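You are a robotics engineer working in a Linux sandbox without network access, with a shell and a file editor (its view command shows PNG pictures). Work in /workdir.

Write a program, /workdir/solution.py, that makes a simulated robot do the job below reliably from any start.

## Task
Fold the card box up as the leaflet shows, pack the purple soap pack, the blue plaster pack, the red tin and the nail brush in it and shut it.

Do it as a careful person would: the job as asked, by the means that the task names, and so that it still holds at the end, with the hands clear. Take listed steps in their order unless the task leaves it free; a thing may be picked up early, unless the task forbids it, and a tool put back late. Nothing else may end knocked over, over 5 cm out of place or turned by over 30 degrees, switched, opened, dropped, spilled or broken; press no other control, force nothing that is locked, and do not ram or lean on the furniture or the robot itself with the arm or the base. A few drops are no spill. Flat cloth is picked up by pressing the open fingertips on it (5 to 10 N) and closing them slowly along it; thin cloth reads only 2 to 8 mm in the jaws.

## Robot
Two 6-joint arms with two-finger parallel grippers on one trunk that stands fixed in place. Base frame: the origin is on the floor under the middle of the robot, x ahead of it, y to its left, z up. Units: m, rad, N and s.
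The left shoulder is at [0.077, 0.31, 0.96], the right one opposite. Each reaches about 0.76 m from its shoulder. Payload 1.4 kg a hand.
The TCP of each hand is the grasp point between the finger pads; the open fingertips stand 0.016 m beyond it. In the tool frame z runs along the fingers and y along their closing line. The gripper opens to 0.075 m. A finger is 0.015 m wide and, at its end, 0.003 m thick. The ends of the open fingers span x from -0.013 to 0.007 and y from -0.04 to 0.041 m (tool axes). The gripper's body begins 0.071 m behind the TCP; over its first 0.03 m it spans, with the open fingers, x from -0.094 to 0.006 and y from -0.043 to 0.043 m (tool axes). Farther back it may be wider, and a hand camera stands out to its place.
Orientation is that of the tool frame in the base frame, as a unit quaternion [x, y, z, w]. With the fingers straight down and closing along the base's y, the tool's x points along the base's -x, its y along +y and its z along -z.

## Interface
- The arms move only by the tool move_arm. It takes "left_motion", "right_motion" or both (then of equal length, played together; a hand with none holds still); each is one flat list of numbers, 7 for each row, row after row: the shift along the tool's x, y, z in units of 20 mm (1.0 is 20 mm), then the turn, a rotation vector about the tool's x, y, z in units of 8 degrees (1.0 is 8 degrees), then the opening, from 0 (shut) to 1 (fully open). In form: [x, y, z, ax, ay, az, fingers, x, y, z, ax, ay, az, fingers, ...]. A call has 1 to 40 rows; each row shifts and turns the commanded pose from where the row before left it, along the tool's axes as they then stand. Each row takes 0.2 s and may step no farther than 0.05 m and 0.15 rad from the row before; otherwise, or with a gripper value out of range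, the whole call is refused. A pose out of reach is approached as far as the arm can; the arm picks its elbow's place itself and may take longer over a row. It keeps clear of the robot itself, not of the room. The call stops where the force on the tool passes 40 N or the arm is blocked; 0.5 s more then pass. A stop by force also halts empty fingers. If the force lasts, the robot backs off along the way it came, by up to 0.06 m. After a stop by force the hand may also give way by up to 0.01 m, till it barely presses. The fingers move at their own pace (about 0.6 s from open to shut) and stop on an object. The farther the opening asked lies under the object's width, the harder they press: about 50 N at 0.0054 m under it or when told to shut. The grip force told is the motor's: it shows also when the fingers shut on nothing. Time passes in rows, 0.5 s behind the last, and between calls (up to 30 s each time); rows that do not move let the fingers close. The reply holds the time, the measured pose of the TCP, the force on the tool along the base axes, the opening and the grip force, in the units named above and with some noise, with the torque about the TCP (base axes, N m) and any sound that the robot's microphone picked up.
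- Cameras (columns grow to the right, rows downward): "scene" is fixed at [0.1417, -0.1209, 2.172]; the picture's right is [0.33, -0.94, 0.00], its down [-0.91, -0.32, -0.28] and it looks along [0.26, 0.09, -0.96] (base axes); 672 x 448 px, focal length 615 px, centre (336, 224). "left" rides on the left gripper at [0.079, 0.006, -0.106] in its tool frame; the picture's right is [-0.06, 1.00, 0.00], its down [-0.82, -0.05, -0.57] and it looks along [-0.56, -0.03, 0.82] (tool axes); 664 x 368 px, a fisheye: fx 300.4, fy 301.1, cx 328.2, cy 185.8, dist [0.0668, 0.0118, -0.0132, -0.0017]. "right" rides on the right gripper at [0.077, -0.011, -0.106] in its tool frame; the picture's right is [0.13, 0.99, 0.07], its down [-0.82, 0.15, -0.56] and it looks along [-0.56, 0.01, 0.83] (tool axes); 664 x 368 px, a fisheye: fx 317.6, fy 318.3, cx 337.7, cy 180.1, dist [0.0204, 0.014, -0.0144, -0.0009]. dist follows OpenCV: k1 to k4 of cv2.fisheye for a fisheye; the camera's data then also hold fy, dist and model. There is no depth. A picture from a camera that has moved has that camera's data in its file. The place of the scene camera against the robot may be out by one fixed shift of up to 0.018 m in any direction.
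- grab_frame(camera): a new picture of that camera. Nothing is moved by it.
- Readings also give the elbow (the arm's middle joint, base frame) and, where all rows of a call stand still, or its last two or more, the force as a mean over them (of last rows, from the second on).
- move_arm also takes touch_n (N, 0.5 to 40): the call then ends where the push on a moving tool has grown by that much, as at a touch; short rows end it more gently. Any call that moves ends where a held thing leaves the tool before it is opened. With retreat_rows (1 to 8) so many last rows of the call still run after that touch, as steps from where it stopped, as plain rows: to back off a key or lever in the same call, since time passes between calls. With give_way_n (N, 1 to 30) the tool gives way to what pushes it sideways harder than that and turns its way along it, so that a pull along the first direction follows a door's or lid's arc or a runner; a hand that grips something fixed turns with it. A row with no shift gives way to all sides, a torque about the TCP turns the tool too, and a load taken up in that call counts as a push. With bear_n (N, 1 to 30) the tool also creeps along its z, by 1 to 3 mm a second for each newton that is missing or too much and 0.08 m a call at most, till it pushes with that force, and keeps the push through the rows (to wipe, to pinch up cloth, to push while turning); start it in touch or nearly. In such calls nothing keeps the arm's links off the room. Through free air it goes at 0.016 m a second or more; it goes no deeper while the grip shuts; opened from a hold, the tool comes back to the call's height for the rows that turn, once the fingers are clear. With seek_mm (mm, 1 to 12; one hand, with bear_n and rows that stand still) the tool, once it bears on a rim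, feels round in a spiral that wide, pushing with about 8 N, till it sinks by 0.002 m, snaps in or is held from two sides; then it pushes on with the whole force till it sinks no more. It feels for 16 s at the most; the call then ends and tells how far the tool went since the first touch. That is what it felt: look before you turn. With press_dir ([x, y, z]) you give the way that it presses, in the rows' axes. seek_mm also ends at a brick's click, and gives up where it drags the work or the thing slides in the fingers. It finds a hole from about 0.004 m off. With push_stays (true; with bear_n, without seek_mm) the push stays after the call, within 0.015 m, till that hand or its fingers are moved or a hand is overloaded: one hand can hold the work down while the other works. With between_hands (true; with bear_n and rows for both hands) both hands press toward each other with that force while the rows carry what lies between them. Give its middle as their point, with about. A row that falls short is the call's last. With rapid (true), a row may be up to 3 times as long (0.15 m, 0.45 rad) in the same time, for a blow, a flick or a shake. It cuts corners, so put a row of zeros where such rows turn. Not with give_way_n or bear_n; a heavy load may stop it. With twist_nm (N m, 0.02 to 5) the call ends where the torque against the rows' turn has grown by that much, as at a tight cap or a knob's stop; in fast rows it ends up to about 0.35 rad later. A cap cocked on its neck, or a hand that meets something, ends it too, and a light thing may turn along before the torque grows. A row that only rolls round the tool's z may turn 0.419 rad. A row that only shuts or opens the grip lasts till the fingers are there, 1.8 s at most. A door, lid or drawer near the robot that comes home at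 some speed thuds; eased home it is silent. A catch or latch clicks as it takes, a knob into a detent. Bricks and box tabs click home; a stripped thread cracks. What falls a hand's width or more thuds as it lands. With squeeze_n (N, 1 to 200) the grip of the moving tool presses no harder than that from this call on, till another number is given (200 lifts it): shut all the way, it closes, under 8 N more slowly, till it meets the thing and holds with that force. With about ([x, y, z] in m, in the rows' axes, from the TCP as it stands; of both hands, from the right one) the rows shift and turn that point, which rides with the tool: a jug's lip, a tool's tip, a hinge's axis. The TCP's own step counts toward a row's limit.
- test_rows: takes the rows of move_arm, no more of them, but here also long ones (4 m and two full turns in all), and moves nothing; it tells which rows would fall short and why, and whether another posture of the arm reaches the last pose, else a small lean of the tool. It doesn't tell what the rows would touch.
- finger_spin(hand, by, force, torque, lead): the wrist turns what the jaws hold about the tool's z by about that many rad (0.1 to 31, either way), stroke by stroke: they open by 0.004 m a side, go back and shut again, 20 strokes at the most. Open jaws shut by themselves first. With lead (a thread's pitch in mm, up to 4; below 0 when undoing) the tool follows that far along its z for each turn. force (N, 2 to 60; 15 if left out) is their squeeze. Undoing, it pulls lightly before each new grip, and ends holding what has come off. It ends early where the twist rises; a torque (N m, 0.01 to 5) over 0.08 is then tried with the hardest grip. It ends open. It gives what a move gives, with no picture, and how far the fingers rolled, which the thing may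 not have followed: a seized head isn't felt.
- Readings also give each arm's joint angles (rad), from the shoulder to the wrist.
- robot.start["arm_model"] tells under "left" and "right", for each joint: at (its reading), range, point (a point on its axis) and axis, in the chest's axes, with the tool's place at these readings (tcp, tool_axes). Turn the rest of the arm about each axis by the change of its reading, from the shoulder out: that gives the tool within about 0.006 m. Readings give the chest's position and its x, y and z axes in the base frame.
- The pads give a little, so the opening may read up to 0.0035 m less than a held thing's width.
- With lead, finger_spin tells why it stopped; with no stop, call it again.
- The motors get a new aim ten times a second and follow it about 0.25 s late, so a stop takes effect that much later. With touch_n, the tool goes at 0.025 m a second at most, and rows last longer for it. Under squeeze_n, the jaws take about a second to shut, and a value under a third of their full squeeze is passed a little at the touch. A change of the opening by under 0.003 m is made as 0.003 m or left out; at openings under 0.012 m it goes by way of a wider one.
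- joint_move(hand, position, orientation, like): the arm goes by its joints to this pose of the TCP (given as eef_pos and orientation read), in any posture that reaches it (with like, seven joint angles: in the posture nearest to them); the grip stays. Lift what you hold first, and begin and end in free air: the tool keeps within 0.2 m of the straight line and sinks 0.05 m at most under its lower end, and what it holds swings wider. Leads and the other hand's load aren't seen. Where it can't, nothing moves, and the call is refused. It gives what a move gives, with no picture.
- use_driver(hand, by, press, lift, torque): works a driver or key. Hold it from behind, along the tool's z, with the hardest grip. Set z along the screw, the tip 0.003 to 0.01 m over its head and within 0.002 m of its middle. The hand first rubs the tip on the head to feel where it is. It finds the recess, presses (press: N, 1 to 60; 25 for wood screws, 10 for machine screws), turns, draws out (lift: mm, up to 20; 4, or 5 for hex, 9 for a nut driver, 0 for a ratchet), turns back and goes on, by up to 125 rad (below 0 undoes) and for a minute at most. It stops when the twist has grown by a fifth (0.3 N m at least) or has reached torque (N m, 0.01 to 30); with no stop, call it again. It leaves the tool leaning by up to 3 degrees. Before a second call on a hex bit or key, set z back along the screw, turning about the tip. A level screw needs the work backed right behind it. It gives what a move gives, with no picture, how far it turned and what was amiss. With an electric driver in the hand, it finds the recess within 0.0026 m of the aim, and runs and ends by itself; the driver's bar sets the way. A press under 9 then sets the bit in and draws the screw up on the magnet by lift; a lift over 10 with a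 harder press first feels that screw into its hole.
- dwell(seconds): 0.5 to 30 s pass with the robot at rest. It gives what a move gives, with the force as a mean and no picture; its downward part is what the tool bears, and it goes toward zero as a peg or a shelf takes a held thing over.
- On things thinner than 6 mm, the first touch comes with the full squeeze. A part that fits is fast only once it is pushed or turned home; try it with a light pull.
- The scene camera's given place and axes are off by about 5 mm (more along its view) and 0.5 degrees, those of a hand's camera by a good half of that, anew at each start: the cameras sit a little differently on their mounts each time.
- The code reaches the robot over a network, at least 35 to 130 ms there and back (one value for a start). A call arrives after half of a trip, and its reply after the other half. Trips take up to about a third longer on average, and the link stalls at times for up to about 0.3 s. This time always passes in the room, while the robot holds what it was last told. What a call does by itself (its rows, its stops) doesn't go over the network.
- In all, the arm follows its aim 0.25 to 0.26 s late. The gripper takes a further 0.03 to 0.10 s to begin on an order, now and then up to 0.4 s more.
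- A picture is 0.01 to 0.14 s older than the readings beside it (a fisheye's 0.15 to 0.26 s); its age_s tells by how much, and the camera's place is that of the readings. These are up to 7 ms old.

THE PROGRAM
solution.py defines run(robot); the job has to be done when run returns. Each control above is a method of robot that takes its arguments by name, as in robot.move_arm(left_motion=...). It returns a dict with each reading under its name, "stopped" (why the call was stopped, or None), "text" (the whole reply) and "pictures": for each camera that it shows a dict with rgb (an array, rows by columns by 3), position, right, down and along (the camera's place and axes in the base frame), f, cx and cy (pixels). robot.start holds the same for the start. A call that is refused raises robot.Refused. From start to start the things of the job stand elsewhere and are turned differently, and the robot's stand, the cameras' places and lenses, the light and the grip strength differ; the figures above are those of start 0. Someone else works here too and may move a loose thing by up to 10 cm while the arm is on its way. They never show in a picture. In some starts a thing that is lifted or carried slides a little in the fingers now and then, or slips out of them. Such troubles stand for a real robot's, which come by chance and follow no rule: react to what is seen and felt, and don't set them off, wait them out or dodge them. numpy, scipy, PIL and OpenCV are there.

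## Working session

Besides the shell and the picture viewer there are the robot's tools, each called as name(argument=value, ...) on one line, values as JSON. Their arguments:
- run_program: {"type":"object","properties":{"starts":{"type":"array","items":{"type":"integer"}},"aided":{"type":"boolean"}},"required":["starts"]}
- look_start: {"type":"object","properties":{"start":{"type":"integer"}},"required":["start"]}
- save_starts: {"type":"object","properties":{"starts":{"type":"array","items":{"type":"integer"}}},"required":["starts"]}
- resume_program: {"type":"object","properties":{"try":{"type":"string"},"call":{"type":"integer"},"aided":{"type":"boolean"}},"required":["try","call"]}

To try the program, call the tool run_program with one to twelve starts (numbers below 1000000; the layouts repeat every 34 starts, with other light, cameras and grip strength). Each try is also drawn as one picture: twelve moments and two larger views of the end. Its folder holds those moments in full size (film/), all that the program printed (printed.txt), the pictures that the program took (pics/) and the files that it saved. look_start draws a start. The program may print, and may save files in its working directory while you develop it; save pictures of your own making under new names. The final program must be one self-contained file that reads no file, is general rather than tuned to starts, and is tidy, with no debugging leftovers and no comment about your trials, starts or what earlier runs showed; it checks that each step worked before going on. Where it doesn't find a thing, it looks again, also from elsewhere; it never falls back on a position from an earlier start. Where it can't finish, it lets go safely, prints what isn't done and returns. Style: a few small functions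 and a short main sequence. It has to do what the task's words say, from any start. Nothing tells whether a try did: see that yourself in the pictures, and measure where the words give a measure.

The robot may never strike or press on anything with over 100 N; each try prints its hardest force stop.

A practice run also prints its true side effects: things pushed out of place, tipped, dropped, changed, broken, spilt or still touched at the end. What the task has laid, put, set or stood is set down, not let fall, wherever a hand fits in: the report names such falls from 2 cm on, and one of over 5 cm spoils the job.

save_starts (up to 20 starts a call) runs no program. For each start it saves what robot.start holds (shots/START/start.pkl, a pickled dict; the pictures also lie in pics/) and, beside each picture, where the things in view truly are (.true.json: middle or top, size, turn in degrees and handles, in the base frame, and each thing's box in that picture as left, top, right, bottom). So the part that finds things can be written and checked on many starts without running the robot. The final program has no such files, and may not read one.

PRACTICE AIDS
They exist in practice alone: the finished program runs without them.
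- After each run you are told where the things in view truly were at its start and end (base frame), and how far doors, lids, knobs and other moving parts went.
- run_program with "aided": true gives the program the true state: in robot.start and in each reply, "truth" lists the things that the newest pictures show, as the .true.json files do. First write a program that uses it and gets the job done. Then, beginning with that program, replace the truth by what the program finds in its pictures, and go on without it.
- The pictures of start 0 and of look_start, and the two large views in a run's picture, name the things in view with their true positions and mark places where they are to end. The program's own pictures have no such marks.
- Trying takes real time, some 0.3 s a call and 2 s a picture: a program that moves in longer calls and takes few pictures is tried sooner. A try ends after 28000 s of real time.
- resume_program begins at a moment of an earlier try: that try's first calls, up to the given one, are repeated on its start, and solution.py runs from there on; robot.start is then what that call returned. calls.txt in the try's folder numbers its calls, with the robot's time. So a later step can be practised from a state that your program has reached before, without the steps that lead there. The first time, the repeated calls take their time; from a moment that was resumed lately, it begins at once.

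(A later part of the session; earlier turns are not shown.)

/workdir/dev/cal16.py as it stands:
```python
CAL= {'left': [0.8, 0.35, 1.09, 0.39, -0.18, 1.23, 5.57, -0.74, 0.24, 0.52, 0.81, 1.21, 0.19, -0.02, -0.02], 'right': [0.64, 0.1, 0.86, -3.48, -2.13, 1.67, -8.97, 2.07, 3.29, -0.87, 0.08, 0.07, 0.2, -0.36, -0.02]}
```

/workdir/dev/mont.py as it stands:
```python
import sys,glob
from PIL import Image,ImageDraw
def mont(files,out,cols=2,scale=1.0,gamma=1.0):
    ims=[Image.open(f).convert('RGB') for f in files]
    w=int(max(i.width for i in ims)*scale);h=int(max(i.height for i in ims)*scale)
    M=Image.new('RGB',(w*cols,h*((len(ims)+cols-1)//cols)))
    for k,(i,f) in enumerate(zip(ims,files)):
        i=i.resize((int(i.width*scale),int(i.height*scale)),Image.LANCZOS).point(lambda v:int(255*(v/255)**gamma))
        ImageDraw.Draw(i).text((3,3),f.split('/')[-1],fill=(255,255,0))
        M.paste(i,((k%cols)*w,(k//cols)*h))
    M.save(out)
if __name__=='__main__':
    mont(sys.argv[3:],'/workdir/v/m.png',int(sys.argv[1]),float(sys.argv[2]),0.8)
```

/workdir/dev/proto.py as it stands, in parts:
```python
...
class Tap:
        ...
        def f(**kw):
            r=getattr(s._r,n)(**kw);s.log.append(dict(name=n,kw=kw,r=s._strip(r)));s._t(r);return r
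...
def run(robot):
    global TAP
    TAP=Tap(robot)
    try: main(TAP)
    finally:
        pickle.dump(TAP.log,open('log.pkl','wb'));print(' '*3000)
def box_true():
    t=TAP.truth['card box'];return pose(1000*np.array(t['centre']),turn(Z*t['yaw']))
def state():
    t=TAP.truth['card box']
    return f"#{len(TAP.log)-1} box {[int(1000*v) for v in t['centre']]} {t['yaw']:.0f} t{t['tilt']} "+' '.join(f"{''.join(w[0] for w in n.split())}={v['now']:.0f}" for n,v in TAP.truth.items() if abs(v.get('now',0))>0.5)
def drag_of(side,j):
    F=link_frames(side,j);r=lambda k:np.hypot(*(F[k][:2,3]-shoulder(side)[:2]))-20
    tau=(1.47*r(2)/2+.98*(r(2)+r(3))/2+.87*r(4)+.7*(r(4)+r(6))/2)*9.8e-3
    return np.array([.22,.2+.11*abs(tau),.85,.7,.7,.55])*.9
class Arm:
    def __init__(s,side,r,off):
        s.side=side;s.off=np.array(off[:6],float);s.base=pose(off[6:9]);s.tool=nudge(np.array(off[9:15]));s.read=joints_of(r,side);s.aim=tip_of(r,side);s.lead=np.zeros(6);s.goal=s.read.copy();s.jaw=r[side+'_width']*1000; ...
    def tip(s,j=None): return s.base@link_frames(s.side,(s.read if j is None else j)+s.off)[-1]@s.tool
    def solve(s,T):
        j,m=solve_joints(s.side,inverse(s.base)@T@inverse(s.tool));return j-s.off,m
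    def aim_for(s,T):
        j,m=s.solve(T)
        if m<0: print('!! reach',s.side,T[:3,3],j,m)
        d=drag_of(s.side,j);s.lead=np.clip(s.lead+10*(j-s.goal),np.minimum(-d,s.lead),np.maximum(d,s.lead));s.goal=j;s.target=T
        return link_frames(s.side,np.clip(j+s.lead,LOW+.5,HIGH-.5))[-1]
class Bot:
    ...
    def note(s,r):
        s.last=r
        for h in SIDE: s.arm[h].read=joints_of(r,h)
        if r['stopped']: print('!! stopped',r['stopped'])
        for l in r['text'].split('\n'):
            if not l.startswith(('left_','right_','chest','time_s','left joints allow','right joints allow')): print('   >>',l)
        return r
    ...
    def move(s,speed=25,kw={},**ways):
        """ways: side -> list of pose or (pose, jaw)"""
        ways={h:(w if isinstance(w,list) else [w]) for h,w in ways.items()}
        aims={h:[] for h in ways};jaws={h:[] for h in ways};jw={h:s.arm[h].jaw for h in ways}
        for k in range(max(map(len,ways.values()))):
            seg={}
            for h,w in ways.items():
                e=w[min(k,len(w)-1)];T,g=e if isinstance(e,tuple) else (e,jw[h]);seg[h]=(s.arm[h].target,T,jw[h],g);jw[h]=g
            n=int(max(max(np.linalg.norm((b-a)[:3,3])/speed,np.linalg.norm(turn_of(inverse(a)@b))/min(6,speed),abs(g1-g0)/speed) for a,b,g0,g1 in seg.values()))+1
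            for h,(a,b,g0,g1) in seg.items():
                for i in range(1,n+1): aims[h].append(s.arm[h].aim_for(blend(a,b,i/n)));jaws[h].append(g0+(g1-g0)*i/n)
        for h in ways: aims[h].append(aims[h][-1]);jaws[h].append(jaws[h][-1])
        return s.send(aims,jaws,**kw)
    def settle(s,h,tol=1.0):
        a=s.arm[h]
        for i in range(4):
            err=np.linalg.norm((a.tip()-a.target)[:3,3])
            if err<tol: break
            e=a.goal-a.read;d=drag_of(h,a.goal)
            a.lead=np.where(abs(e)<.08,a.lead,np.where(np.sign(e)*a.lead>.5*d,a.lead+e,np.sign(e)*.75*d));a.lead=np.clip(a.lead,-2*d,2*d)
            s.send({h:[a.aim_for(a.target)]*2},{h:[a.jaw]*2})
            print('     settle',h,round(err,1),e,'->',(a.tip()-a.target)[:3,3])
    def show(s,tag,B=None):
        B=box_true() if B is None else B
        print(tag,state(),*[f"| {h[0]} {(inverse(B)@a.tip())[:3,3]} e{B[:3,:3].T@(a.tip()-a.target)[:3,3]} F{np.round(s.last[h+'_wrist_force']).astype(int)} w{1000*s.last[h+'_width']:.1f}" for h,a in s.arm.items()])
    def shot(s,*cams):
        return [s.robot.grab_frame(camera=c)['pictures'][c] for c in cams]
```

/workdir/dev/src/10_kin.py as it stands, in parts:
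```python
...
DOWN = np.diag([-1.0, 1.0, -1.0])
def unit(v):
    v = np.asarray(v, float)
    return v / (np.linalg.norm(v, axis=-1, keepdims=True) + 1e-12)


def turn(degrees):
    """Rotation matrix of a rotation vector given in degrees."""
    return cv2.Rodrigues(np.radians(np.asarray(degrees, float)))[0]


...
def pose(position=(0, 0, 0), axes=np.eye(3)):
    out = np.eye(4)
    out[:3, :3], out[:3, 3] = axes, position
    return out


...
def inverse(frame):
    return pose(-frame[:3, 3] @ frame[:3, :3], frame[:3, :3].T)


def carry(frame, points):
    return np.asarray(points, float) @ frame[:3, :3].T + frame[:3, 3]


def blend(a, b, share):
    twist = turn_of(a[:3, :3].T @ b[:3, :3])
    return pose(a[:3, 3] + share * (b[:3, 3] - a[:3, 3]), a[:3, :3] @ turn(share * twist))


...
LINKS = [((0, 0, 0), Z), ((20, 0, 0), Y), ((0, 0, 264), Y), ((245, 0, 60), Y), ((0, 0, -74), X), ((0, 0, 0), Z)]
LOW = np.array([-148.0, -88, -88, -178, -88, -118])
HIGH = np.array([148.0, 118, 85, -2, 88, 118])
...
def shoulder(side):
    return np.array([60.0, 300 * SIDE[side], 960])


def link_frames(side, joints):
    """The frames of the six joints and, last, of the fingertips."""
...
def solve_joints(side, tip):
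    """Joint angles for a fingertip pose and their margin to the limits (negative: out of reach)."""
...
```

```bash
cd /workdir; cat > dev/p.sh <<'EOF'
#!/bin/bash
d=$(ls -dt /workdir/runs/*/ | head -1); echo $d; tr -s ' ' < $d/printed.txt | sed 's/\[ /[/g'
EOF
chmod +x dev/p.sh; dev/p.sh
```

```text
/workdir/runs/005_start16/
above #1 box [412, -129, 742] 1 t0 | l [-1.6 345.7 59.7] e[-1.6 0.7 -0.3] F[-2 2 0] w0.0 | r [-1.5 -2.6 57.9] e[-1.5 -2.6 -2.1] F[-3 -1 0] w0.0
near #2 box [412, -129, 742] 1 t0 | l [-3.6 345.5 13.2] e[-3.6 0.5 -0.8] F[1 -1 1] w0.0 | r [-2.7 -2.9 10.5] e[-2.7 -2.9 -3.5] F[0 0 1] w0.0
 settle left 3.8 [0.1 -0.1 -0.2 -0.4 -0.1 -0.2] -> [0.1 0.8 -1.1]
 settle left 1.4 [-0.1 -0. -0.2 0.4 -0. -0.1] -> [-0.1 0.1 0.5]
 settle right 4.5 [0.2 -0.3 -0.4 0.5 0. -0.2] -> [-3.6 -3.1 -3.3]
 settle right 5.8 [0.2 -0.3 -0.4 -0.1 0. 0.1] -> [-1.2 -1.8 -2.3]
 settle right 3.2 [0.2 -0.3 -0.2 0.1 -0.1 -0. ] -> [0.2 -2. -0.1]
 settle right 2.0 [0.2 0.1 -0.2 0.1 0.1 -0. ] -> [2.2 0.1 0.7]
z10 #11 box [412, -129, 742] 1 t0 | l [-0.8 344.5 10.3] e[-0.8 -0.5 0.3] F[1 0 1] w0.0 | r [2.1 0.1 10. ] e[2.1 0.1 0. ] F[0 0 0] w0.0
z6 #12 box [412, -129, 742] 1 t0 | l [-0.3 344.4 6.3] e[-0.3 -0.6 0.3] F[1 0 1] w0.0 | r [0.3 -0.7 5.5] e[0.3 -0.7 -0.5] F[0 0 0] w0.0
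z2 #13 box [412, -129, 742] 1 t0 | l [-0.4 344.4 2.8] e[-0.4 -0.6 0.8] F[0 1 1] w0.0 | r [0.2 -0.7 0.5] e[0.2 -0.7 -1.5] F[1 0 0] w0.0
z-2 #14 box [412, -129, 742] 1 t0 | l [-0.4 344.4 -1.4] e[-0.4 -0.6 0.6] F[-1 0 1] w0.0 | r [0.5 -0.6 -0.8] e[0.5 -0.6 1.2] F[0 0 2] w0.0
z-6 #15 box [412, -129, 742] 1 t0 | l [-0.9 344.5 -5.5] e[-0.9 -0.5 0.5] F[0 0 1] w0.0 | r [0.8 -0.5 -0.8] e[0.8 -0.5 5.2] F[1 0 4] w0.0
z-10 #16 box [412, -129, 742] 1 t0 | l [-1.3 344.6 -7.3] e[-1.3 -0.4 2.7] F[0 0 4] w0.0 | r [0.8 -0.5 -0.8] e[0.8 -0.5 9.2] F[0 -1 6] w0.0
z-14 #17 box [412, -129, 742] 1 t0 | l [-0.8 344.5 -7.4] e[-0.8 -0.5 6.6] F[1 1 6] w0.0 | r [0.8 -0.5 -0.8] e[0.8 -0.5 13.2] F[0 -1 9] w0.0
z-18 #18 box [412, -129, 742] 1 t0 | l [-0.8 344.5 -7.4] e[-0.8 -0.5 10.6] F[1 0 7] w0.0 | r [0.4 -0.7 -1.5] e[0.4 -0.7 16.5] F[-1 -1 10] w0.0
z-26 #19 box [412, -129, 742] 1 t0 | l [-0.5 344.5 -7.8] e[-0.5 -0.5 18.2] F[0 2 12] w0.0 | r [0.8 -0.5 -1.6] e[0.8 -0.5 24.4] F[0 -1 14] w0.0
z-10 #22 box [412, -129, 742] 1 t0 | l [0.1 344.3 -5.6] e[0.1 -0.7 4.4] F[1 0 2] w0.0 | r [1.3 -0.3 -0.4] e[1.3 -0.3 9.6] F[0 0 4] w0.0
z-2 #23 box [412, -129, 742] 1 t0 | l [-1. 344.6 -4.3] e[-1. -0.4 -2.3] F[0 0 -1] w0.0 | r [0.8 -0.5 -0.3] e[0.8 -0.5 1.7] F[-2 -1 -1] w0.0
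z4 #24 box [412, -129, 743] 1 t0 | l [-1.5 344.7 0.6] e[-1.5 -0.3 -2.4] F[0 0 -1] w0.0 | r [-2.6 -1.9 0.1] e[-2.6 -1.9 -2.9] F[0 -1 -1] w0.0
z10 #25 box [412, -129, 743] 1 t0 | l [-1.7 344.8 7.7] e[-1.7 -0.2 -1.3] F[-1 0 -1] w0.0 | r [-2.1 -1.7 5.8] e[-2.1 -1.7 -3.2] F[0 0 0] w0.0
z40 #26 box [412, -129, 743] 1 t0 | l [0.4 345.1 38.7] e[0.4 0.1 -0.3] F[-1 -1 -1] w0.0 | r [-0.2 -0.9 38.8] e[-0.2 -0.9 -0.2] F[-1 -1 0] w0.0
hold #28 box [412, -129, 743] 1 t0 | l [-1.1 345.4 39.8] e[-1.1 0.4 0.8] F[-1 1 -1] w0.0 | r [-33.4 160.7 -1.7] e[-3.4 0.7 17.3] F[-1 -3 8] w0.0
 settle left 4.5 [-0. 0. -0.5 -0.1 0.1 -0.1] -> [-2.1 0.2 -1.1]
 settle left 2.4 [-0. 0. -0.4 0.1 0.2 -0. ] -> [0.6 0.2 0.5]
down #32 box [412, -129, 743] 1 t0 | l [-0.3 340.4 -4.7] e[-0.3 0.4 0.3] F[1 1 1] w0.0 | r [-33.4 160.7 -1.7] e[-3.4 0.7 17.3] F[-2 -2 9] w0.0
y336 #34 box [412, -129, 743] 1 t0 | l [-1.8 335.3 -5.1] e[-1.8 -0.7 -0.1] F[-2 1 1] w0.0 | r [-33.1 160.4 -1.7] e[-3.1 0.4 17.3] F[-1 -2 8] w0.0
y332 #35 box [412, -129, 743] 1 t0 | l [-2.5 332.4 -5.1] e[-2.5 0.4 -0.1] F[-2 1 2] w0.0 | r [-33.1 160.4 -1.7] e[-3.1 0.4 17.3] F[-1 -2 8] w0.0
y328 #36 box [412, -129, 743] 1 t0 | l [-1.9 330.7 -5. ] e[-1.9 2.7 -0. ] F[-2 2 1] w0.0 | r [-33.1 160.4 -1.7] e[-3.1 0.4 17.3] F[-1 -2 9] w0.0
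y324 #37 box [412, -129, 743] 1 t0 | l [-2. 330.1 -5. ] e[-2. 6.1 -0. ] F[-2 2 0] w0.0 | r [-33.3 160.7 -1.7] e[-3.3 0.7 17.3] F[-1 -2 9] w0.0
y320 #38 box [412, -129, 743] 1 t0 | l [-3.1 330. -4.7] e[-3.1 10. 0.3] F[-2 3 1] w0.0 | r [-33.3 160.7 -1.7] e[-3.3 0.7 17.3] F[0 -1 9] w0.0
y316 #39 box [412, -129, 743] 1 t0 | l [-3.3 329.6 -4.8] e[-3.3 13.6 0.2] F[-2 3 0] w0.0 | r [-33.3 160.7 -1.7] e[-3.3 0.7 17.3] F[-1 -2 9] w0.0
th5 #41 box [412, -129, 743] 1 t0 | l [-2.3 320.1 1.1] e[-2.3 4.2 -1.3] F[1 0 0] w0.0 | r [-32.9 161. -1.7] e[-2.9 1. 17.3] F[0 -2 10] w0.0
th10 #42 box [412, -129, 743] 1 t0 | l [-1.8 319.2 2.9] e[-1.8 3.6 -2.7] F[0 1 0] w0.0 | r [-32.9 161. -1.7] e[-2.9 1. 17.3] F[0 -3 9] w0.0
th15 #43 box [412, -129, 743] 1 t0 | l [-2. 319.3 6.7] e[-2. 4.2 -2.2] F[-1 0 -2] w0.0 | r [-32.9 161. -1.7] e[-2.9 1. 17.3] F[-2 -2 9] w0.0
th20 #44 box [412, -129, 743] 1 t0 | l [-1.3 318.9 10. ] e[-1.3 4.5 -2.2] F[0 0 -1] w0.0 | r [-32.9 161. -1.7] e[-2.9 1. 17.3] F[-1 -2 9] w0.0
th30 #45 box [412, -129, 743] 1 t0 | l [-1.8 316.2 16. ] e[-1.8 3.9 -2.2] F[0 0 0] w0.0 | r [-32.9 161. -1.7] e[-2.9 1. 17.3] F[-2 -2 9] w0.0
th40 #46 box [412, -129, 743] 1 t0 | l [-1.6 313.3 21.7] e[-1.6 3.7 -2. ] F[1 0 -1] w0.0 | r [-32.9 161. -1.7] e[-2.9 1. 17.3] F[-1 -2 9] w0.0
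th50 #47 box [412, -129, 743] 1 t0 | l [-1.9 310.4 25.8] e[-1.9 4.2 -2.6] F[0 1 -2] w0.0 | r [-32.9 161. -1.7] e[-2.9 1. 17.3] F[-1 -2 9] w0.0
th60 #48 box [412, -129, 743] 1 t0 | l [-2.2 307. 30.4] e[-2.2 4.7 -1.9] F[0 1 -1] w0.0 | r [-32.9 161. -1.7] e[-2.9 1. 17.3] F[-1 -2 8] w0.0
rel #51 box [412, -129, 743] 1 t0 | l [-0.6 331.9 68.7] e[-0.6 1.9 -0.3] F[0 0 -1] w0.0 | r [-32.9 161. -1.7] e[-2.9 1. 17.3] F[-1 -2 9] w0.0
dwell #52 box [412, -129, 743] 1 t0 | l [-1.1 333. 68.9] e[-1.1 3. -0.1] F[-1 0 -1] w0.0 | r [-32.9 161. -1.7] e[-2.9 1. 17.3] F[-2 -1 9] w0.0
 
```

```bash
cd /workdir/dev && python3 - <<'EOF'
s=open('proto.py').read()
s=s.replace("s.target=s.tip()\n","s.target=s.tip();s.force=np.zeros(3);s.at=np.zeros(3)\n")
s=s.replace("def aim_for(s,T):","def aim_for(s,T,force=None):\n        if force is not None: s.force=force")
s=s.replace("        return link_frames(s.side,np.clip(j+s.lead,LOW+.5,HIGH-.5))[-1]",
"""        return link_frames(s.side,np.clip(j+s.lead+s.jac(j)@s.force/KP,LOW+.5,HIGH-.5))[-1]
    def jac(s,j):
        F=link_frames(s.side,j);p=carry(F[-1],s.at)
        return np.array([np.cross(f[:3,:3]@l[1],p-f[:3,3]) for f,l in zip(F,LINKS)])/1000
    def push(s):
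        w=1/(drag_of(s.side,s.read)*KP);t=(solve_joints(s.side,s.aim)[0]-s.read-s.lead)*KP
        return np.linalg.lstsq(s.jac(s.read)*w[:,None],t*w,rcond=None)[0]""")
s=s.replace("class Arm:","KP=np.radians([80,80,80,10,10,10])\nclass Arm:")
s=s.replace("T,g=e if isinstance(e,tuple) else (e,jw[h]);seg[h]=(s.arm[h].target,T,jw[h],g);jw[h]=g","e=e if isinstance(e,tuple) else (e,jw[h]);T,g=e[:2];fo[h]=(s.arm[h].force,np.array(e[2] if len(e)>2 else (0,0,0),float));seg[h]=(s.arm[h].target,T,jw[h],g);jw[h]=g")
s=s.replace("            seg={}\n","            seg={};fo={}\n")
s=s.replace("aim_for(blend(a,b,i/n))","aim_for(blend(a,b,i/n),fo[h][0]+(fo[h][1]-fo[h][0])*i/n)")
s=s.replace("            print('     settle',h,round(err,1),e,'->',(a.tip()-a.target)[:3,3])\n","")
i=s.index("    def show(");j=s.index("    def shot(")
s=s[:i]+'''    def show(s,tag,*hs):
        B=s.B
        print(tag,state(),*[f"| {h[0]} {carry(inverse(B)@a.tip(),a.at)} e{B[:3,:3].T@(carry(a.tip(),a.at)-carry(a.target,a.at))} F{a.push()@B[:3,:3]}" for h,a in s.arm.items() if h in hs])
'''+s[j:]
s=s.replace("f\"#{len(TAP.log)-1} box {[int(1000*v) for v in t['centre']]} {t['yaw']:.0f} t{t['tilt']} \"","f\"#{len(TAP.log)-1} box {1000*t['centre'][0]:.0f},{1000*t['centre'][1]:.0f},{1000*t['centre'][2]:.0f} {t['yaw']:.0f} t{t['tilt']} \"")
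open('proto.py','w').write(s)
EOF
cat > e4.py <<'EOF'
for h in CAL: CAL[h][9:]=[0]*6
CAL['left'][8]+=4.5;CAL['right'][8]+=2
def main(robot):
    b=Bot(robot,CAL);b.B=B=box_true();L,R=b.arm['left'],b.arm['right']
    at=lambda x,y,z,lean=0,fy=0:B@pose((x,y,z),turn(X*lean)@DOWN)@pose((0,-fy,0))
    for h,o,s,edge,hinge,hold,name,leans in(('left','right',1,328,285.6,(-30,150),'lid flap',(15,30,45,58)),('right','left',-1,-187.5,-139.4,(-40,20),'inner wall',(58,45,30,15))):
        b.arm[o].at=np.zeros(3);b.arm[h].at=np.array([0,s*37.5,0])
        b.move(**{h:(at(0,edge+s*10,60,-s*leans[0],s*37.5),75),o:(at(*hold,60),0)})
        b.move(**{o:at(*hold,8)});b.move(speed=5,**{o:[at(*hold,0),(at(*hold,0),0,(0,0,-15))]});b.show('hold',o)
        for lean in leans:
            P=lambda y,z:at(0,y,z,-s*lean,s*37.5);z0=-1.5+3*np.sin(np.radians(lean))
            b.move(**{h:[P(edge+s*6,15)]});b.move(speed=5,**{h:[P(edge+s*6,z0),(P(edge+s*6,z0),75,(0,0,-2))]});b.show(f'lean{lean}',h)
            b.move(speed=3,**{h:[(P(edge-s*2,z0),75,(0,-s*3,-2))]});b.show(' in',h)
            b.move(speed=3,**{h:[(P(edge-s*2,z0),75,(0,-s*6,-2))]});b.show(' in',h);b.shot(h)
            r=abs(edge-hinge)-2
            for th in(5,10,20,30,45,60):
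                t=np.radians(th);b.move(speed=3,**{h:[(P(hinge+s*r*np.cos(t),z0+r*np.sin(t)),75,(0,-s*5*np.cos(t)-s*np.sin(t),-5*np.sin(t)+np.cos(t)))]});b.show(f' th{th}',h)
                if th>5 and TAP.truth[name]['now']<1: break
            b.move(**{h:P(edge+s*6,60)});b.show(' rel')
            if TAP.truth[name]['now']>3: b.note(robot.dwell(seconds=10));b.show('dwell');break
        b.move(**{o:at(*hold,70)})
EOF
cat src/10_kin.py proto.py cal16.py e4.py > ../solution.py
```

```text
(no output)
```

run_program(starts=[16], aided=true)

```text
start 16: the program ran to its end; ended at 103 s after 80 calls; force stops 1, the hardest at 40 N; side effects: none; picture: runs/006_start16/film.png
truly, at the start (base frame, m): card box middle [0.412, -0.129, 0.742], turned 1.0 degrees; purple soap pack middle [0.484, 0.269, 0.752], turned 66.0 degrees; card box inside top [0.412, -0.127, 0.744], turned 1.0 degrees; blue plaster pack middle [0.373, -0.433, 0.75], turned -16.0 degrees; red tin middle [0.596, 0.329, 0.75], turned -70.0 degrees; nail brush middle [0.553, -0.408, 0.752], turned 9.0 degrees; card box lid flap middle [0.408, 0.178, 0.742], turned to 0.0 degrees (shut 90.0, open 0.0); card box inner wall middle [0.414, -0.294, 0.742], turned to -0.0 degrees (shut 90.0, open 0.0); card box left front ear middle [0.291, -0.238, 0.742], turned to -0.0 degrees (shut 90.0, open 0.0); card box wall top middle [0.414, -0.265, 0.742], turned to -0.0 degrees (shut 90.0, open 0.0); card box left lid wing middle [0.297, 0.082, 0.742], turned to 0.0 degrees (shut 90.0, open 0.0); card box front wall middle [0.413, -0.236, 0.742], turned to -0.0 degrees (shut 90.0, open 0.0); card box lid middle [0.409, 0.08, 0.742], turned to 0.0 degrees (shut 90.0, open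 0.0)
truly, at the end (base frame, m): card box middle [0.411, -0.128, 0.743], turned 1.0 degrees; purple soap pack middle [0.512, 0.241, 0.752], turned 70.0 degrees; card box inside top [0.411, -0.127, 0.744], turned 1.0 degrees; blue plaster pack middle [0.373, -0.433, 0.75], turned -16.0 degrees; red tin middle [0.596, 0.329, 0.75], turned -70.0 degrees; nail brush middle [0.553, -0.408, 0.752], turned 9.0 degrees; card box inner wall middle [0.413, -0.293, 0.744], turned to 1.1 degrees (shut 90.0, open 0.0); card box wall top middle [0.413, -0.265, 0.743], turned to 1.0 degrees (shut 90.0, open 0.0); card box front wall middle [0.413, -0.236, 0.743], turned to 0.0 degrees (shut 90.0, open 0.0); card box left side middle [0.289, -0.13, 0.743], turned to 0.0 degrees (shut 90.0, open 0.0); card box back wall middle [0.41, -0.021, 0.743], turned to -0.0 degrees (shut 90.0, open 0.0); card box left back ear middle [0.288, -0.023, 0.743], turned to 0.0 degrees (shut 90.0, open 0.0); card box left front ear middle [0.291, -0.238, 0.743], turned to 0.0 degrees (shut 90.0, open 0.0); card box right front ear middle [0.535, -0.234, 0.743], turned to 0.0 degrees (shut 90.0, open 0.0); card box right side middle [0.533, -0.127, 0.743], turned to 0.0 degrees (shut 90.0, open 0.0); card box lid middle [0.408, 0.081, 0.742], turned to 0.0 degrees (shut 90.0, open 0.0)
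truly, parts that move: card box lid flap turns from 90 (shut) to 0 (open) degrees: 0 at the start, 0 to 1.1 on the way, 0.5 at the end; card box inner wall turns from 90 (shut) to 0 (open) degrees: -0 at the start, -0 to 7.7 on the way, 1.1 at the end; card box left front ear turns from 90 (shut) to 0 (open) degrees: -0 at the start, -0 to -0 on the way, 0 at the end; card box wall top turns from 90 (shut) to 0 (open) degrees: -0 at the start, -0.2 to 8.5 on the way, 1 at the end; card box left lid wing turns from 90 (shut) to 0 (open) degrees: 0 at the start, 0 to 0.1 on the way, 0.1 at the end; card box front wall turns from 90 (shut) to 0 (open) degrees: -0 at the start, -0 to 9.9 on the way, 0 at the end; card box lid turns from 90 (shut) to 0 (open) degrees: 0 at the start, 0 to 0 on the way, 0 at the end; card box back wall turns from 90 (shut) to 0 (open) degrees: -0 at the start, -0 to -0 on the way, -0 at the end
```

```bash
cd /workdir; dev/p.sh
```

```text
/workdir/runs/006_start16/
hold #3 box 412,-129,743 1 t0 | r [-30.1 148.6 0.2] e[-0.1 -1.4 0.2] F[0.1 0.1 -13.9]
lean15 #5 box 412,-129,743 1 t0 | l [-2.2 335.2 -1.4] e[-2.2 1.2 -0.6] F[0. -0.2 -2.5]
 in #6 box 412,-129,743 1 t0 | l [-1.9 329.2 -1.5] e[-1.9 3.2 -0.8] F[0. -3.5 -1.7]
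 in #7 box 412,-129,743 1 t0 | l [-1.5 326.3 -1. ] e[-1.5 0.3 -0.3] F[0. -6. -1.8]
 >> left hand out of reach, approached as far as the arm can: row 1 (row 1: the arm would meet the other arm; short by 0.019 m and 0.017 rad)
 th5 #9 box 412,-129,743 1 t0 | l [-1.9 325.7 -1.4] e[-1.9 -0.1 -4.2] F[-0. -4.7 2.9]
 th10 #10 box 412,-129,743 1 t0 | l [-1.9 325.7 -1.4] e[-1.9 0.3 -7.7] F[-0.3 -4.7 3.7]
 rel #11 box 412,-129,743 1 t0 lf=1
lean30 #13 box 412,-129,743 1 t0 lf=1 | l [-13. 338.2 -2.8] e[-13. 4.2 -2.8] F[0.2 -3. -10.3]
 in #14 box 412,-129,743 1 t0 lf=1 | l [-12.7 335.5 -2.4] e[-12.7 9.5 -2.4] F[-0.4 -8.2 -14.8]
 in #15 box 412,-129,743 1 t0 lf=1 | l [-12.6 334.3 -2.3] e[-12.6 8.3 -2.3] F[-0.3 -11. -14.5]
 th5 #17 box 412,-129,743 1 t0 lf=1 | l [-11.9 334.8 -0.5] e[-11.9 8.9 -4.1] F[-0.1 -9.6 -10.1]
 th10 #18 box 411,-131,743 0 t0 lf=1 | l [-6.4 324.4 -0.4] e[-6.4 -1. -7.4] F[0.1 -5.4 -2. ]
 rel #19 box 411,-131,743 0 t0 lf=1
lean45 #21 box 411,-131,743 0 t0 lf=1 | l [-11.1 337. -3.1] e[-11.1 3. -3.7] F[0. -3.8 -8.6]
 in #22 box 411,-131,743 0 t0 lf=1 | l [-9.3 333.3 -1.2] e[-9.3 7.3 -1.8] F[-0.2 -9.9 -12.9]
 in #23 box 410,-132,743 0 t0 | l [-3.9 323.8 -1.2] e[-3.9 -2.2 -1.8] F[-0.7 -8.1 -7.6]
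 th5 #25 box 410,-132,743 0 t0 | l [-3.4 323.5 -0.3] e[-3.4 -2.3 -4.5] F[-1. -7. -5.1]
 th10 #26 box 410,-132,743 0 t0 | l [-3. 323.5 0.3] e[-3. -1.9 -7.3] F[-1.3 -7.1 -5.5]
 rel #27 box 410,-132,743 0 t0 
lean58 #29 box 410,-132,743 0 t0 | l [8.1 327.8 5.8] e[8.1 -6.2 4.8] F[-1.1 -0.6 -6.5]
 in #30 box 410,-132,743 0 t0 | l [13.8 317.3 5.2] e[13.8 -8.7 4.1] F[-2.9 -1.8 -5.3]
 in #31 box 410,-132,743 0 t0 | l [13.6 310.2 6. ] e[13.6 -15.8 5. ] F[-3.7 -1.3 -3.3]
 th5 #33 box 410,-132,743 0 t0 | l [12.4 309.7 7.2] e[12.4 -16.1 2.7] F[-3.9 -0.3 -1.2]
 th10 #34 box 410,-132,743 0 t0 | l [10.5 309.2 7.8] e[10.5 -16.2 -0.2] F[-4. -0.5 -1.8]
 rel #35 box 410,-132,743 0 t0 
!! reach left [371.7 -109.7 802. ] [-50.2 79.4 -77.3 -3.9 0.2 49.2] -9.898163402098248
!! reach left [371.7 -109.7 784.7] [-50.2 81.3 -77.3 -5.8 0.2 49.2] -7.093925809878101
!! reach left [371.7 -109.7 767.3] [-50.2 83.2 -77.3 -7.7 0.2 49.2] -4.851467735859046
!! reach left [371.7 -109.7 750. ] [-50.2 85.1 -77.3 -9.6 0.2 49.2] -3.1780652607678803
!! stopped stopped in row 4 (left hand): the force on the tool passed its limit at 40 N (the readings are from after the stop); the commanded pose is now the measured one
 >> stops so far: 1, the hardest at 40 N
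 >> stopped in row 4 (left hand): the force on the tool passed its limit at 40 N (the readings are from after the stop); the commanded pose is now the measured one
!! reach left [371.7 -109.7 746. ] [-50.2 85.5 -77.3 -10. 0.2 49.2] -2.8733272205369076
!! reach left [371.7 -109.7 742. ] [-50.2 85.9 -77.3 -10.4 0.2 49.2] -2.599249169579025
!! reach left [371.7 -109.7 742. ] [-50.2 85.9 -77.3 -10.4 0.2 49.2] -2.599249169579025
 >> stops so far: 1, the hardest at 40 N
hold #39 box 411,-131,742 0 t0 | l [-51.4 21.9 1. ] e[-11.4 1.9 1. ] F[1.1 3. 3.8]
 >> stops so far: 1, the hardest at 40 N
 >> stops so far: 1, the hardest at 40 N
lean58 #41 box 411,-131,742 0 t0 | r [-0.6 -198.8 0.4] e[-0.6 -5.3 -0.7] F[0. 1.4 -1.8]
 >> stops so far: 1, the hardest at 40 N
 in #42 box 411,-131,742 0 t0 | r [-0.8 -189.9 1.4] e[-0.8 -4.4 0.4] F[0.2 3.9 -1.5]
 >> stops so far: 1, the hardest at 40 N
 in #43 box 411,-131,742 0 t0 | r [-1.7 -188.4 1.6] e[-1.7 -2.9 0.6] F[0.3 6.5 -1.4]
 >> stops so far: 1, the hardest at 40 N
 th5 #45 box 411,-131,742 0 t0 wt=1 fw=2 | r [-2.1 -187.6 6.3] e[-2.1 -2.3 1.3] F[0.2 5.6 1. ]
 >> stops so far: 1, the hardest at 40 N
 th10 #46 box 411,-131,742 0 t0 iw=1 wt=1 fw=2 | r [-1.6 -187.2 9.2] e[-1.6 -2.4 0.1] F[0.2 5.5 0.9]
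 >> stops so far: 1, the hardest at 40 N
 th20 #47 box 411,-131,742 0 t0 iw=2 wt=3 fw=4 | r [-1.7 -186.5 14.2] e[-1.7 -3.8 -2.7] F[0.1 6. -0.3]
 >> stops so far: 1, the hardest at 40 N
 th30 #48 box 411,-131,742 0 t0 iw=4 wt=4 fw=6 | r [-1.9 -185.3 19.8] e[-1.9 -6. -4.3] F[-0. 6.6 -1.6]
 >> stops so far: 1, the hardest at 40 N
 th45 #49 box 411,-131,742 0 t0 iw=5 wt=5 fw=6 | r [-1.4 -183.6 23.2] e[-1.4 -11.6 -10.4] F[-0.3 7.1 -1.8]
 >> stops so far: 1, the hardest at 40 N
 th60 #50 box 411,-130,742 1 t0 iw=6 wt=6 fw=7 | r [0.4 -182. 25. ] e[0.4 -19.6 -15.9] F[-0.2 7.7 -2.4]
 >> stops so far: 1, the hardest at 40 N
 rel #51 box 411,-130,742 1 t0 
 >> stops so far: 1, the hardest at 40 N
 >> stops so far: 1, the hardest at 40 N
lean45 #53 box 411,-130,742 1 t0 | r [-2.8 -198.1 0.4] e[-2.8 -4.6 -0.2] F[0.6 0.5 -0.6]
 >> stops so far: 1, the hardest at 40 N
 in #54 box 411,-130,742 1 t0 | r [-2.3 -187.1 0.9] e[-2.3 -1.6 0.2] F[0.5 2.6 -0.1]
 >> stops so far: 1, the hardest at 40 N
 in #55 box 411,-130,742 1 t0 | r [-2.2 -186. 1.1] e[-2.2 -0.5 0.4] F[0.6 5.2 0.2]
 >> stops so far: 1, the hardest at 40 N
 th5 #57 box 411,-129,742 1 t0 | r [-7.5 -168. 13.2] e[-7.5 17.3 8.5] F[1.6 -0.1 3.5]
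 >> stops so far: 1, the hardest at 40 N
 th10 #58 box 411,-129,742 1 t0 | r [-8.9 -165.3 15.4] e[-8.9 19.5 6.8] F[1. 0. 2.2]
 >> stops so far: 1, the hardest at 40 N
 rel #59 box 411,-129,742 1 t0 
 >> stops so far: 1, the hardest at 40 N
 >> stops so far: 1, the hardest at 40 N
lean30 #61 box 411,-129,742 1 t0 | r [-1.9 -198.8 -0.6] e[-1.9 -5.3 -0.6] F[0.4 0.7 -0.4]
 >> stops so far: 1, the hardest at 40 N
 in #62 box 411,-129,742 1 t0 | r [-2.2 -187.4 -0. ] e[-2.2 -1.9 -0. ] F[0.5 2.9 0.3]
 >> stops so far: 1, the hardest at 40 N
 in #63 box 411,-129,742 1 t0 | r [-2.7 -185.7 0.2] e[-2.7 -0.2 0.2] F[0.5 5.5 0.7]
 >> stops so far: 1, the hardest at 40 N
 th5 #65 box 411,-129,742 1 t0 fw=2 | r [-2.8 -185.7 3.2] e[-2.8 -0.4 -0.8] F[0.5 4.6 3.2]
 >> stops so far: 1, the hardest at 40 N
 th10 #66 box 411,-129,742 1 t0 iw=1 wt=2 fw=3 | r [-2.4 -185.7 8.6] e[-2.4 -0.9 0.6] F[0.4 4.9 2.1]
 >> stops so far: 1, the hardest at 40 N
 th20 #67 box 411,-129,742 1 t0 iw=2 wt=3 fw=5 | r [-2.3 -185.3 14.1] e[-2.3 -2.6 -1.7] F[0.1 5.4 0.3]
 >> stops so far: 1, the hardest at 40 N
 th30 #68 box 411,-129,742 1 t0 iw=4 wt=5 fw=6 | r [-2.5 -183.7 19.5] e[-2.5 -4.4 -3.5] F[0. 5.7 -1. ]
 >> stops so far: 1, the hardest at 40 N
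 th45 #69 box 411,-129,742 1 t0 iw=6 wt=7 fw=9 | r [-2.8 -182.1 26.8] e[-2.8 -10.1 -5.8] F[-0.4 6.5 -3.2]
 >> stops so far: 1, the hardest at 40 N
 th60 #70 box 411,-129,742 1 t0 iw=8 wt=8 fw=10 | r [-1.9 -179.8 32.6] e[-1.9 -17.4 -7.4] F[-0.1 6.7 -3. ]
 >> stops so far: 1, the hardest at 40 N
 rel #71 box 411,-129,742 1 t0 
 >> stops so far: 1, the hardest at 40 N
 >> stops so far: 1, the hardest at 40 N
lean15 #73 box 411,-129,742 1 t0 | r [-3.3 -197.5 -1.3] e[-3.3 -4. -0.6] F[0.4 0.6 0.5]
 >> stops so far: 1, the hardest at 40 N
 in #74 box 411,-129,742 1 t0 | r [-3.5 -191.2 -0.8] e[-3.5 -5.7 -0. ] F[0.5 4. 0. ]
 >> stops so far: 1, the hardest at 40 N
 in #75 box 411,-129,742 1 t0 | r [-3.3 -186.2 -0.7] e[-3.3 -0.7 0.1] F[0.5 6. 0.5]
 >> stops so far: 1, the hardest at 40 N
 th5 #77 box 411,-129,742 1 t0 fw=2 | r [-4.2 -186.3 3.4] e[-4.2 -1. 0.1] F[0.6 5.1 3. ]
 >> stops so far: 1, the hardest at 40 N
 th10 #78 box 411,-129,742 1 t0 iw=1 wt=1 fw=3 | r [-3.8 -185.7 7.2] e[-3.8 -0.9 -0.1] F[0.5 5.1 2.6]
 >> stops so far: 1, the hardest at 40 N
 rel #79 box 411,-129,742 1 t0 iw=1 wt=1
!! reach left [371.7 -109.7 765.3] [-50.2 83.4 -77.3 -7.9 0.2 49.2] -4.62922005266455
!! reach left [371.7 -109.7 788.7] [-50.2 80.8 -77.3 -5.3 0.2 49.2] -7.691494833635147
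!! reach left [371.7 -109.7 812. ] [-50.2 78.3 -77.3 -2.8 0.2 49.2] -11.768112739386083
 >> stops so far: 1, the hardest at 40 N
 
```

```bash
cd /workdir/dev
python3 - <<'EOF'
s=open('proto.py').read()
s=s.replace("'time_s','left joints allow'","'time_s','stops so far','stopped','left joints allow'")
s=s.replace("if m<0: print('!! reach',s.side,T[:3,3],j,m)","if m<0: raise RuntimeError(f'reach {s.side} {T[:3,3]} {j} {m}')")
s=s.replace("    try: main(TAP)\n","    try: main(TAP)\n    except Exception:\n        import traceback;print(traceback.format_exc()[-700:])\n")
open('proto.py','w').write(s)
EOF
cat > e5.py <<'EOF'
for h in CAL: CAL[h][9:]=[0]*6
CAL['left'][8]+=4.5;CAL['right'][8]+=2
def main(robot):
    b=Bot(robot,CAL);b.B=B=box_true();L,R=b.arm['left'],b.arm['right']
    def hold(o,x,y):
        b.arm[o].at=np.zeros(3);d=unit((carry(B,(x,y,0))-shoulder(o))*(1,1,0));A=turn(np.cross(d,Z)*20)@DOWN
        P=lambda z:B@pose((x,y,z),A)
        b.move(**{o:[(P(70),0),P(8)]});b.move(speed=5,**{o:[P(1),(P(1),0,(0,0,-15))]});b.show('hold',o);return P(70)
    def lift(h,hinge,out,length,heading,lean,angles,name):
        hinge=np.array(hinge,float);out=np.array(out,float)
        A=turn(np.cross(-out,Z)*lean)@turn(Z*heading)@DOWN;f=np.sign(A[:,1]@out)*37.5;b.arm[h].at=np.array([0,f,0])
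        z0=-1.5+3*np.sin(np.radians(lean));rad=lambda t:out*np.cos(np.radians(t))+Z*np.sin(np.radians(t))
        P=lambda r,t,z=0:B@pose(hinge+r*rad(t)+Z*(z0+z),A)@pose((0,-f,0))
        b.move(**{h:[(P(length+7,0,70),75),P(length+7,0,15)]});b.move(speed=5,**{h:[P(length+7,0),(P(length+7,0),75,(0,0,-2))]})
        b.move(speed=3,**{h:[(P(length-2,0),75,-3*out-2*Z),(P(length-2,0),75,-6*out-2*Z)]});b.show(' in',h)
        for t in angles:
            b.move(speed=3,**{h:[(P(length-2,t),75,-5*rad(t)+1.5*rad(t+90))]});b.show(f' th{t}',h)
        b.shot(h,'scene')
        b.move(speed=4,**{h:P(length+25,t)});b.show(' rel')
        b.note(robot.dwell(seconds=10));b.show('dwell');b.move(**{h:P(length+25,t,50)})
    up=hold('left',-30,220)
    lift('right',(-96.6,-20,0),-X,51.2,90,15,(5,15,30,45,60,75,90),'left side')
    b.move(left=[up,pose((0,100,0))@up]);up=hold('right',-50,140)
    lift('left',(20,285.6,0),Y,42.6,0,30,(5,15,30,45,60),'lid flap')
    b.move(right=up);b.note(robot.dwell(seconds=30));b.show('dwell')
EOF
cat src/10_kin.py proto.py cal16.py e5.py > ../solution.py
```

```text
(no output)
```

run_program(starts=[16], aided=true)

```text
start 16: the program ran to its end; ended at 108 s after 35 calls; force stops 2, the hardest at 40 N; side effects: none; picture: runs/007_start16/film.png
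truly, at the start (base frame, m): card box middle [0.412, -0.129, 0.742], turned 1.0 degrees; purple soap pack middle [0.484, 0.269, 0.752], turned 66.0 degrees; card box inside top [0.412, -0.127, 0.744], turned 1.0 degrees; blue plaster pack middle [0.373, -0.433, 0.75], turned -16.0 degrees; red tin middle [0.596, 0.329, 0.75], turned -70.0 degrees; nail brush middle [0.553, -0.408, 0.752], turned 9.0 degrees; card box lid flap middle [0.408, 0.178, 0.742], turned to 0.0 degrees (shut 90.0, open 0.0); card box inner wall middle [0.414, -0.294, 0.742], turned to -0.0 degrees (shut 90.0, open 0.0); card box left front ear middle [0.291, -0.238, 0.742], turned to -0.0 degrees (shut 90.0, open 0.0); card box wall top middle [0.414, -0.265, 0.742], turned to -0.0 degrees (shut 90.0, open 0.0); card box left lid wing middle [0.297, 0.082, 0.742], turned to 0.0 degrees (shut 90.0, open 0.0); card box front wall middle [0.413, -0.236, 0.742], turned to -0.0 degrees (shut 90.0, open 0.0); card box lid middle [0.409, 0.08, 0.742], turned to 0.0 degrees (shut 90.0, open 0.0)
truly, at the end (base frame, m): card box middle [0.417, -0.126, 0.743], turned 1.0 degrees; purple soap pack middle [0.484, 0.269, 0.752], turned 66.0 degrees; card box inside top [0.417, -0.125, 0.744], turned 1.0 degrees; blue plaster pack middle [0.373, -0.433, 0.75], turned -16.0 degrees; red tin middle [0.596, 0.329, 0.75], turned -70.0 degrees; nail brush middle [0.553, -0.408, 0.752], turned 9.0 degrees; card box back wall middle [0.414, -0.019, 0.743], turned to -0.0 degrees (shut 90.0, open 0.0); card box left back ear middle [0.292, -0.023, 0.743], turned to 0.4 degrees (shut 90.0, open 0.0); card box left lid wing middle [0.3, 0.083, 0.743], turned to 0.1 degrees (shut 90.0, open 0.0); card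 box lid middle [0.411, 0.083, 0.743], turned to 0.0 degrees (shut 90.0, open 0.0); card box lid flap middle [0.409, 0.18, 0.743], turned to 0.0 degrees (shut 90.0, open 0.0); card box left side middle [0.295, -0.13, 0.743], turned to 1.1 degrees (shut 90.0, open 0.0); card box right lid wing middle [0.523, 0.089, 0.743], turned to 0.0 degrees (shut 90.0, open 0.0); card box right back ear middle [0.536, -0.017, 0.743], turned to 0.5 degrees (shut 90.0, open 0.0); card box right side middle [0.539, -0.123, 0.743], turned to -0.0 degrees (shut 90.0, open 0.0); card box front wall middle [0.42, -0.234, 0.743], turned to 0.0 degrees (shut 90.0, open 0.0)
truly, parts that move: card box lid flap turns from 90 (shut) to 0 (open) degrees: 0 at the start, 0 to 0 on the way, 0 at the end; card box inner wall turns from 90 (shut) to 0 (open) degrees: -0 at the start, -0 to -0 on the way, -0 at the end; card box left front ear turns from 90 (shut) to 0 (open) degrees: -0 at the start, -0 to -0 on the way, -0 at the end; card box wall top turns from 90 (shut) to 0 (open) degrees: -0 at the start, -0.1 to -0 on the way, -0.1 at the end; card box left lid wing turns from 90 (shut) to 0 (open) degrees: 0 at the start, 0 to 0.1 on the way, 0.1 at the end; card box front wall turns from 90 (shut) to 0 (open) degrees: -0 at the start, -0 to 0.1 on the way, 0 at the end; card box lid turns from 90 (shut) to 0 (open) degrees: 0 at the start, 0 to 2.7 on the way, 0 at the end; card box back wall turns from 90 (shut) to 0 (open) degrees: -0 at the start, -0.1 to -0 on the way, -0 at the end
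```

```bash
cd /workdir; dev/p.sh
```

```text
/workdir/runs/007_start16/
hold #2 box 412,-129,743 1 t0 | l [-34.7 221.7 2. ] e[-4.7 1.7 1. ] F[0.5 -0.2 -15.4]
 in #5 box 413,-129,743 1 t0 | r [-144.8 -19.4 1. ] e[1. 0.6 1.7] F[6.5 -0.2 -5.2]
 th5 #6 box 415,-128,743 1 t0 ls=1 | r [-142.7 -20.3 2.5] e[2.9 -0.3 -1. ] F[4.5 0.3 2.5]
 th15 #7 box 417,-128,749 2 t3 l=3 ls=2 | r [-140.3 -20.2 10.3] e[3.8 -0.2 -1.8] F[3.9 0.2 3.2]
!! stopped stopped in row 5 (left hand): the force on the tool passed its limit at 40 N (the readings are from after the stop); the commanded pose is now the measured one
 th30 #8 box 417,-128,743 2 t0 ls=1 | r [-121.2 -11.4 24.2] e[18. 8.6 0.3] F[2. -0.6 0.7]
 th45 #9 box 417,-128,743 2 t0 ls=1 | r [-135.3 -22.2 21.7] e[-3.9 -2.2 -12.4] F[2.9 -1. 2.5]
 th60 #10 box 417,-128,743 2 t0 ls=1 | r [-131.5 -24.5 26.6] e[-10.3 -4.5 -15.3] F[2.7 -0.6 4.1]
 th75 #11 box 417,-128,743 2 t0 ls=1 | r [-132.5 -30.6 22. ] e[-23.1 -10.6 -24.8] F[2.6 0.3 8.6]
 th90 #12 box 417,-128,743 2 t0 ls=1 | r [-130.9 -33.8 20.3] e[-34.3 -13.8 -28.2] F[2.9 0.4 8.4]
 rel #15 box 417,-128,743 2 t0 ls=1
dwell #16 box 417,-128,743 2 t0 ls=1
!! stopped stopped in row 5 (right hand): the force on the tool passed its limit at 40 N (the readings are from after the stop); the commanded pose is now the measured one
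hold #20 box 417,-126,743 1 t0 ls=1 | r [-90.4 118. 2.2] e[-40.4 -22. 1.2] F[2.3 2.1 -21.2]
 in #23 box 417,-126,743 1 t0 ls=1 | l [57.3 272.4 42.1] e[37.3 -53.8 42.1] F[-2. 3.3 -6.8]
 th5 #24 box 417,-126,743 1 t0 ls=1 | l [55.8 273.7 51.2] e[35.8 -52.3 47.6] F[-1.8 2.9 -7.4]
 th15 #25 box 417,-126,743 1 t0 ls=1 | l [56.8 272.7 59. ] e[36.8 -52.1 48.5] F[-1.9 2.7 -8.3]
 th30 #26 box 417,-126,743 1 t0 ls=1 | l [55.9 272.1 65.9] e[35.9 -48.6 45.6] F[-2. 1.5 -10.8]
 th45 #27 box 417,-126,743 1 t0 ls=1 | l [53.2 269.7 70.4] e[33.2 -44.6 41.7] F[-1.9 0.8 -12.6]
 th60 #28 box 417,-126,743 1 t0 ls=1 | l [52.6 266.8 73. ] e[32.6 -39.1 37.8] F[-1.7 0.7 -12.4]
 rel #31 box 417,-126,743 1 t0 ls=1
dwell #32 box 417,-126,743 1 t0 ls=1
dwell #35 box 417,-126,743 1 t0 ls=1
 
```

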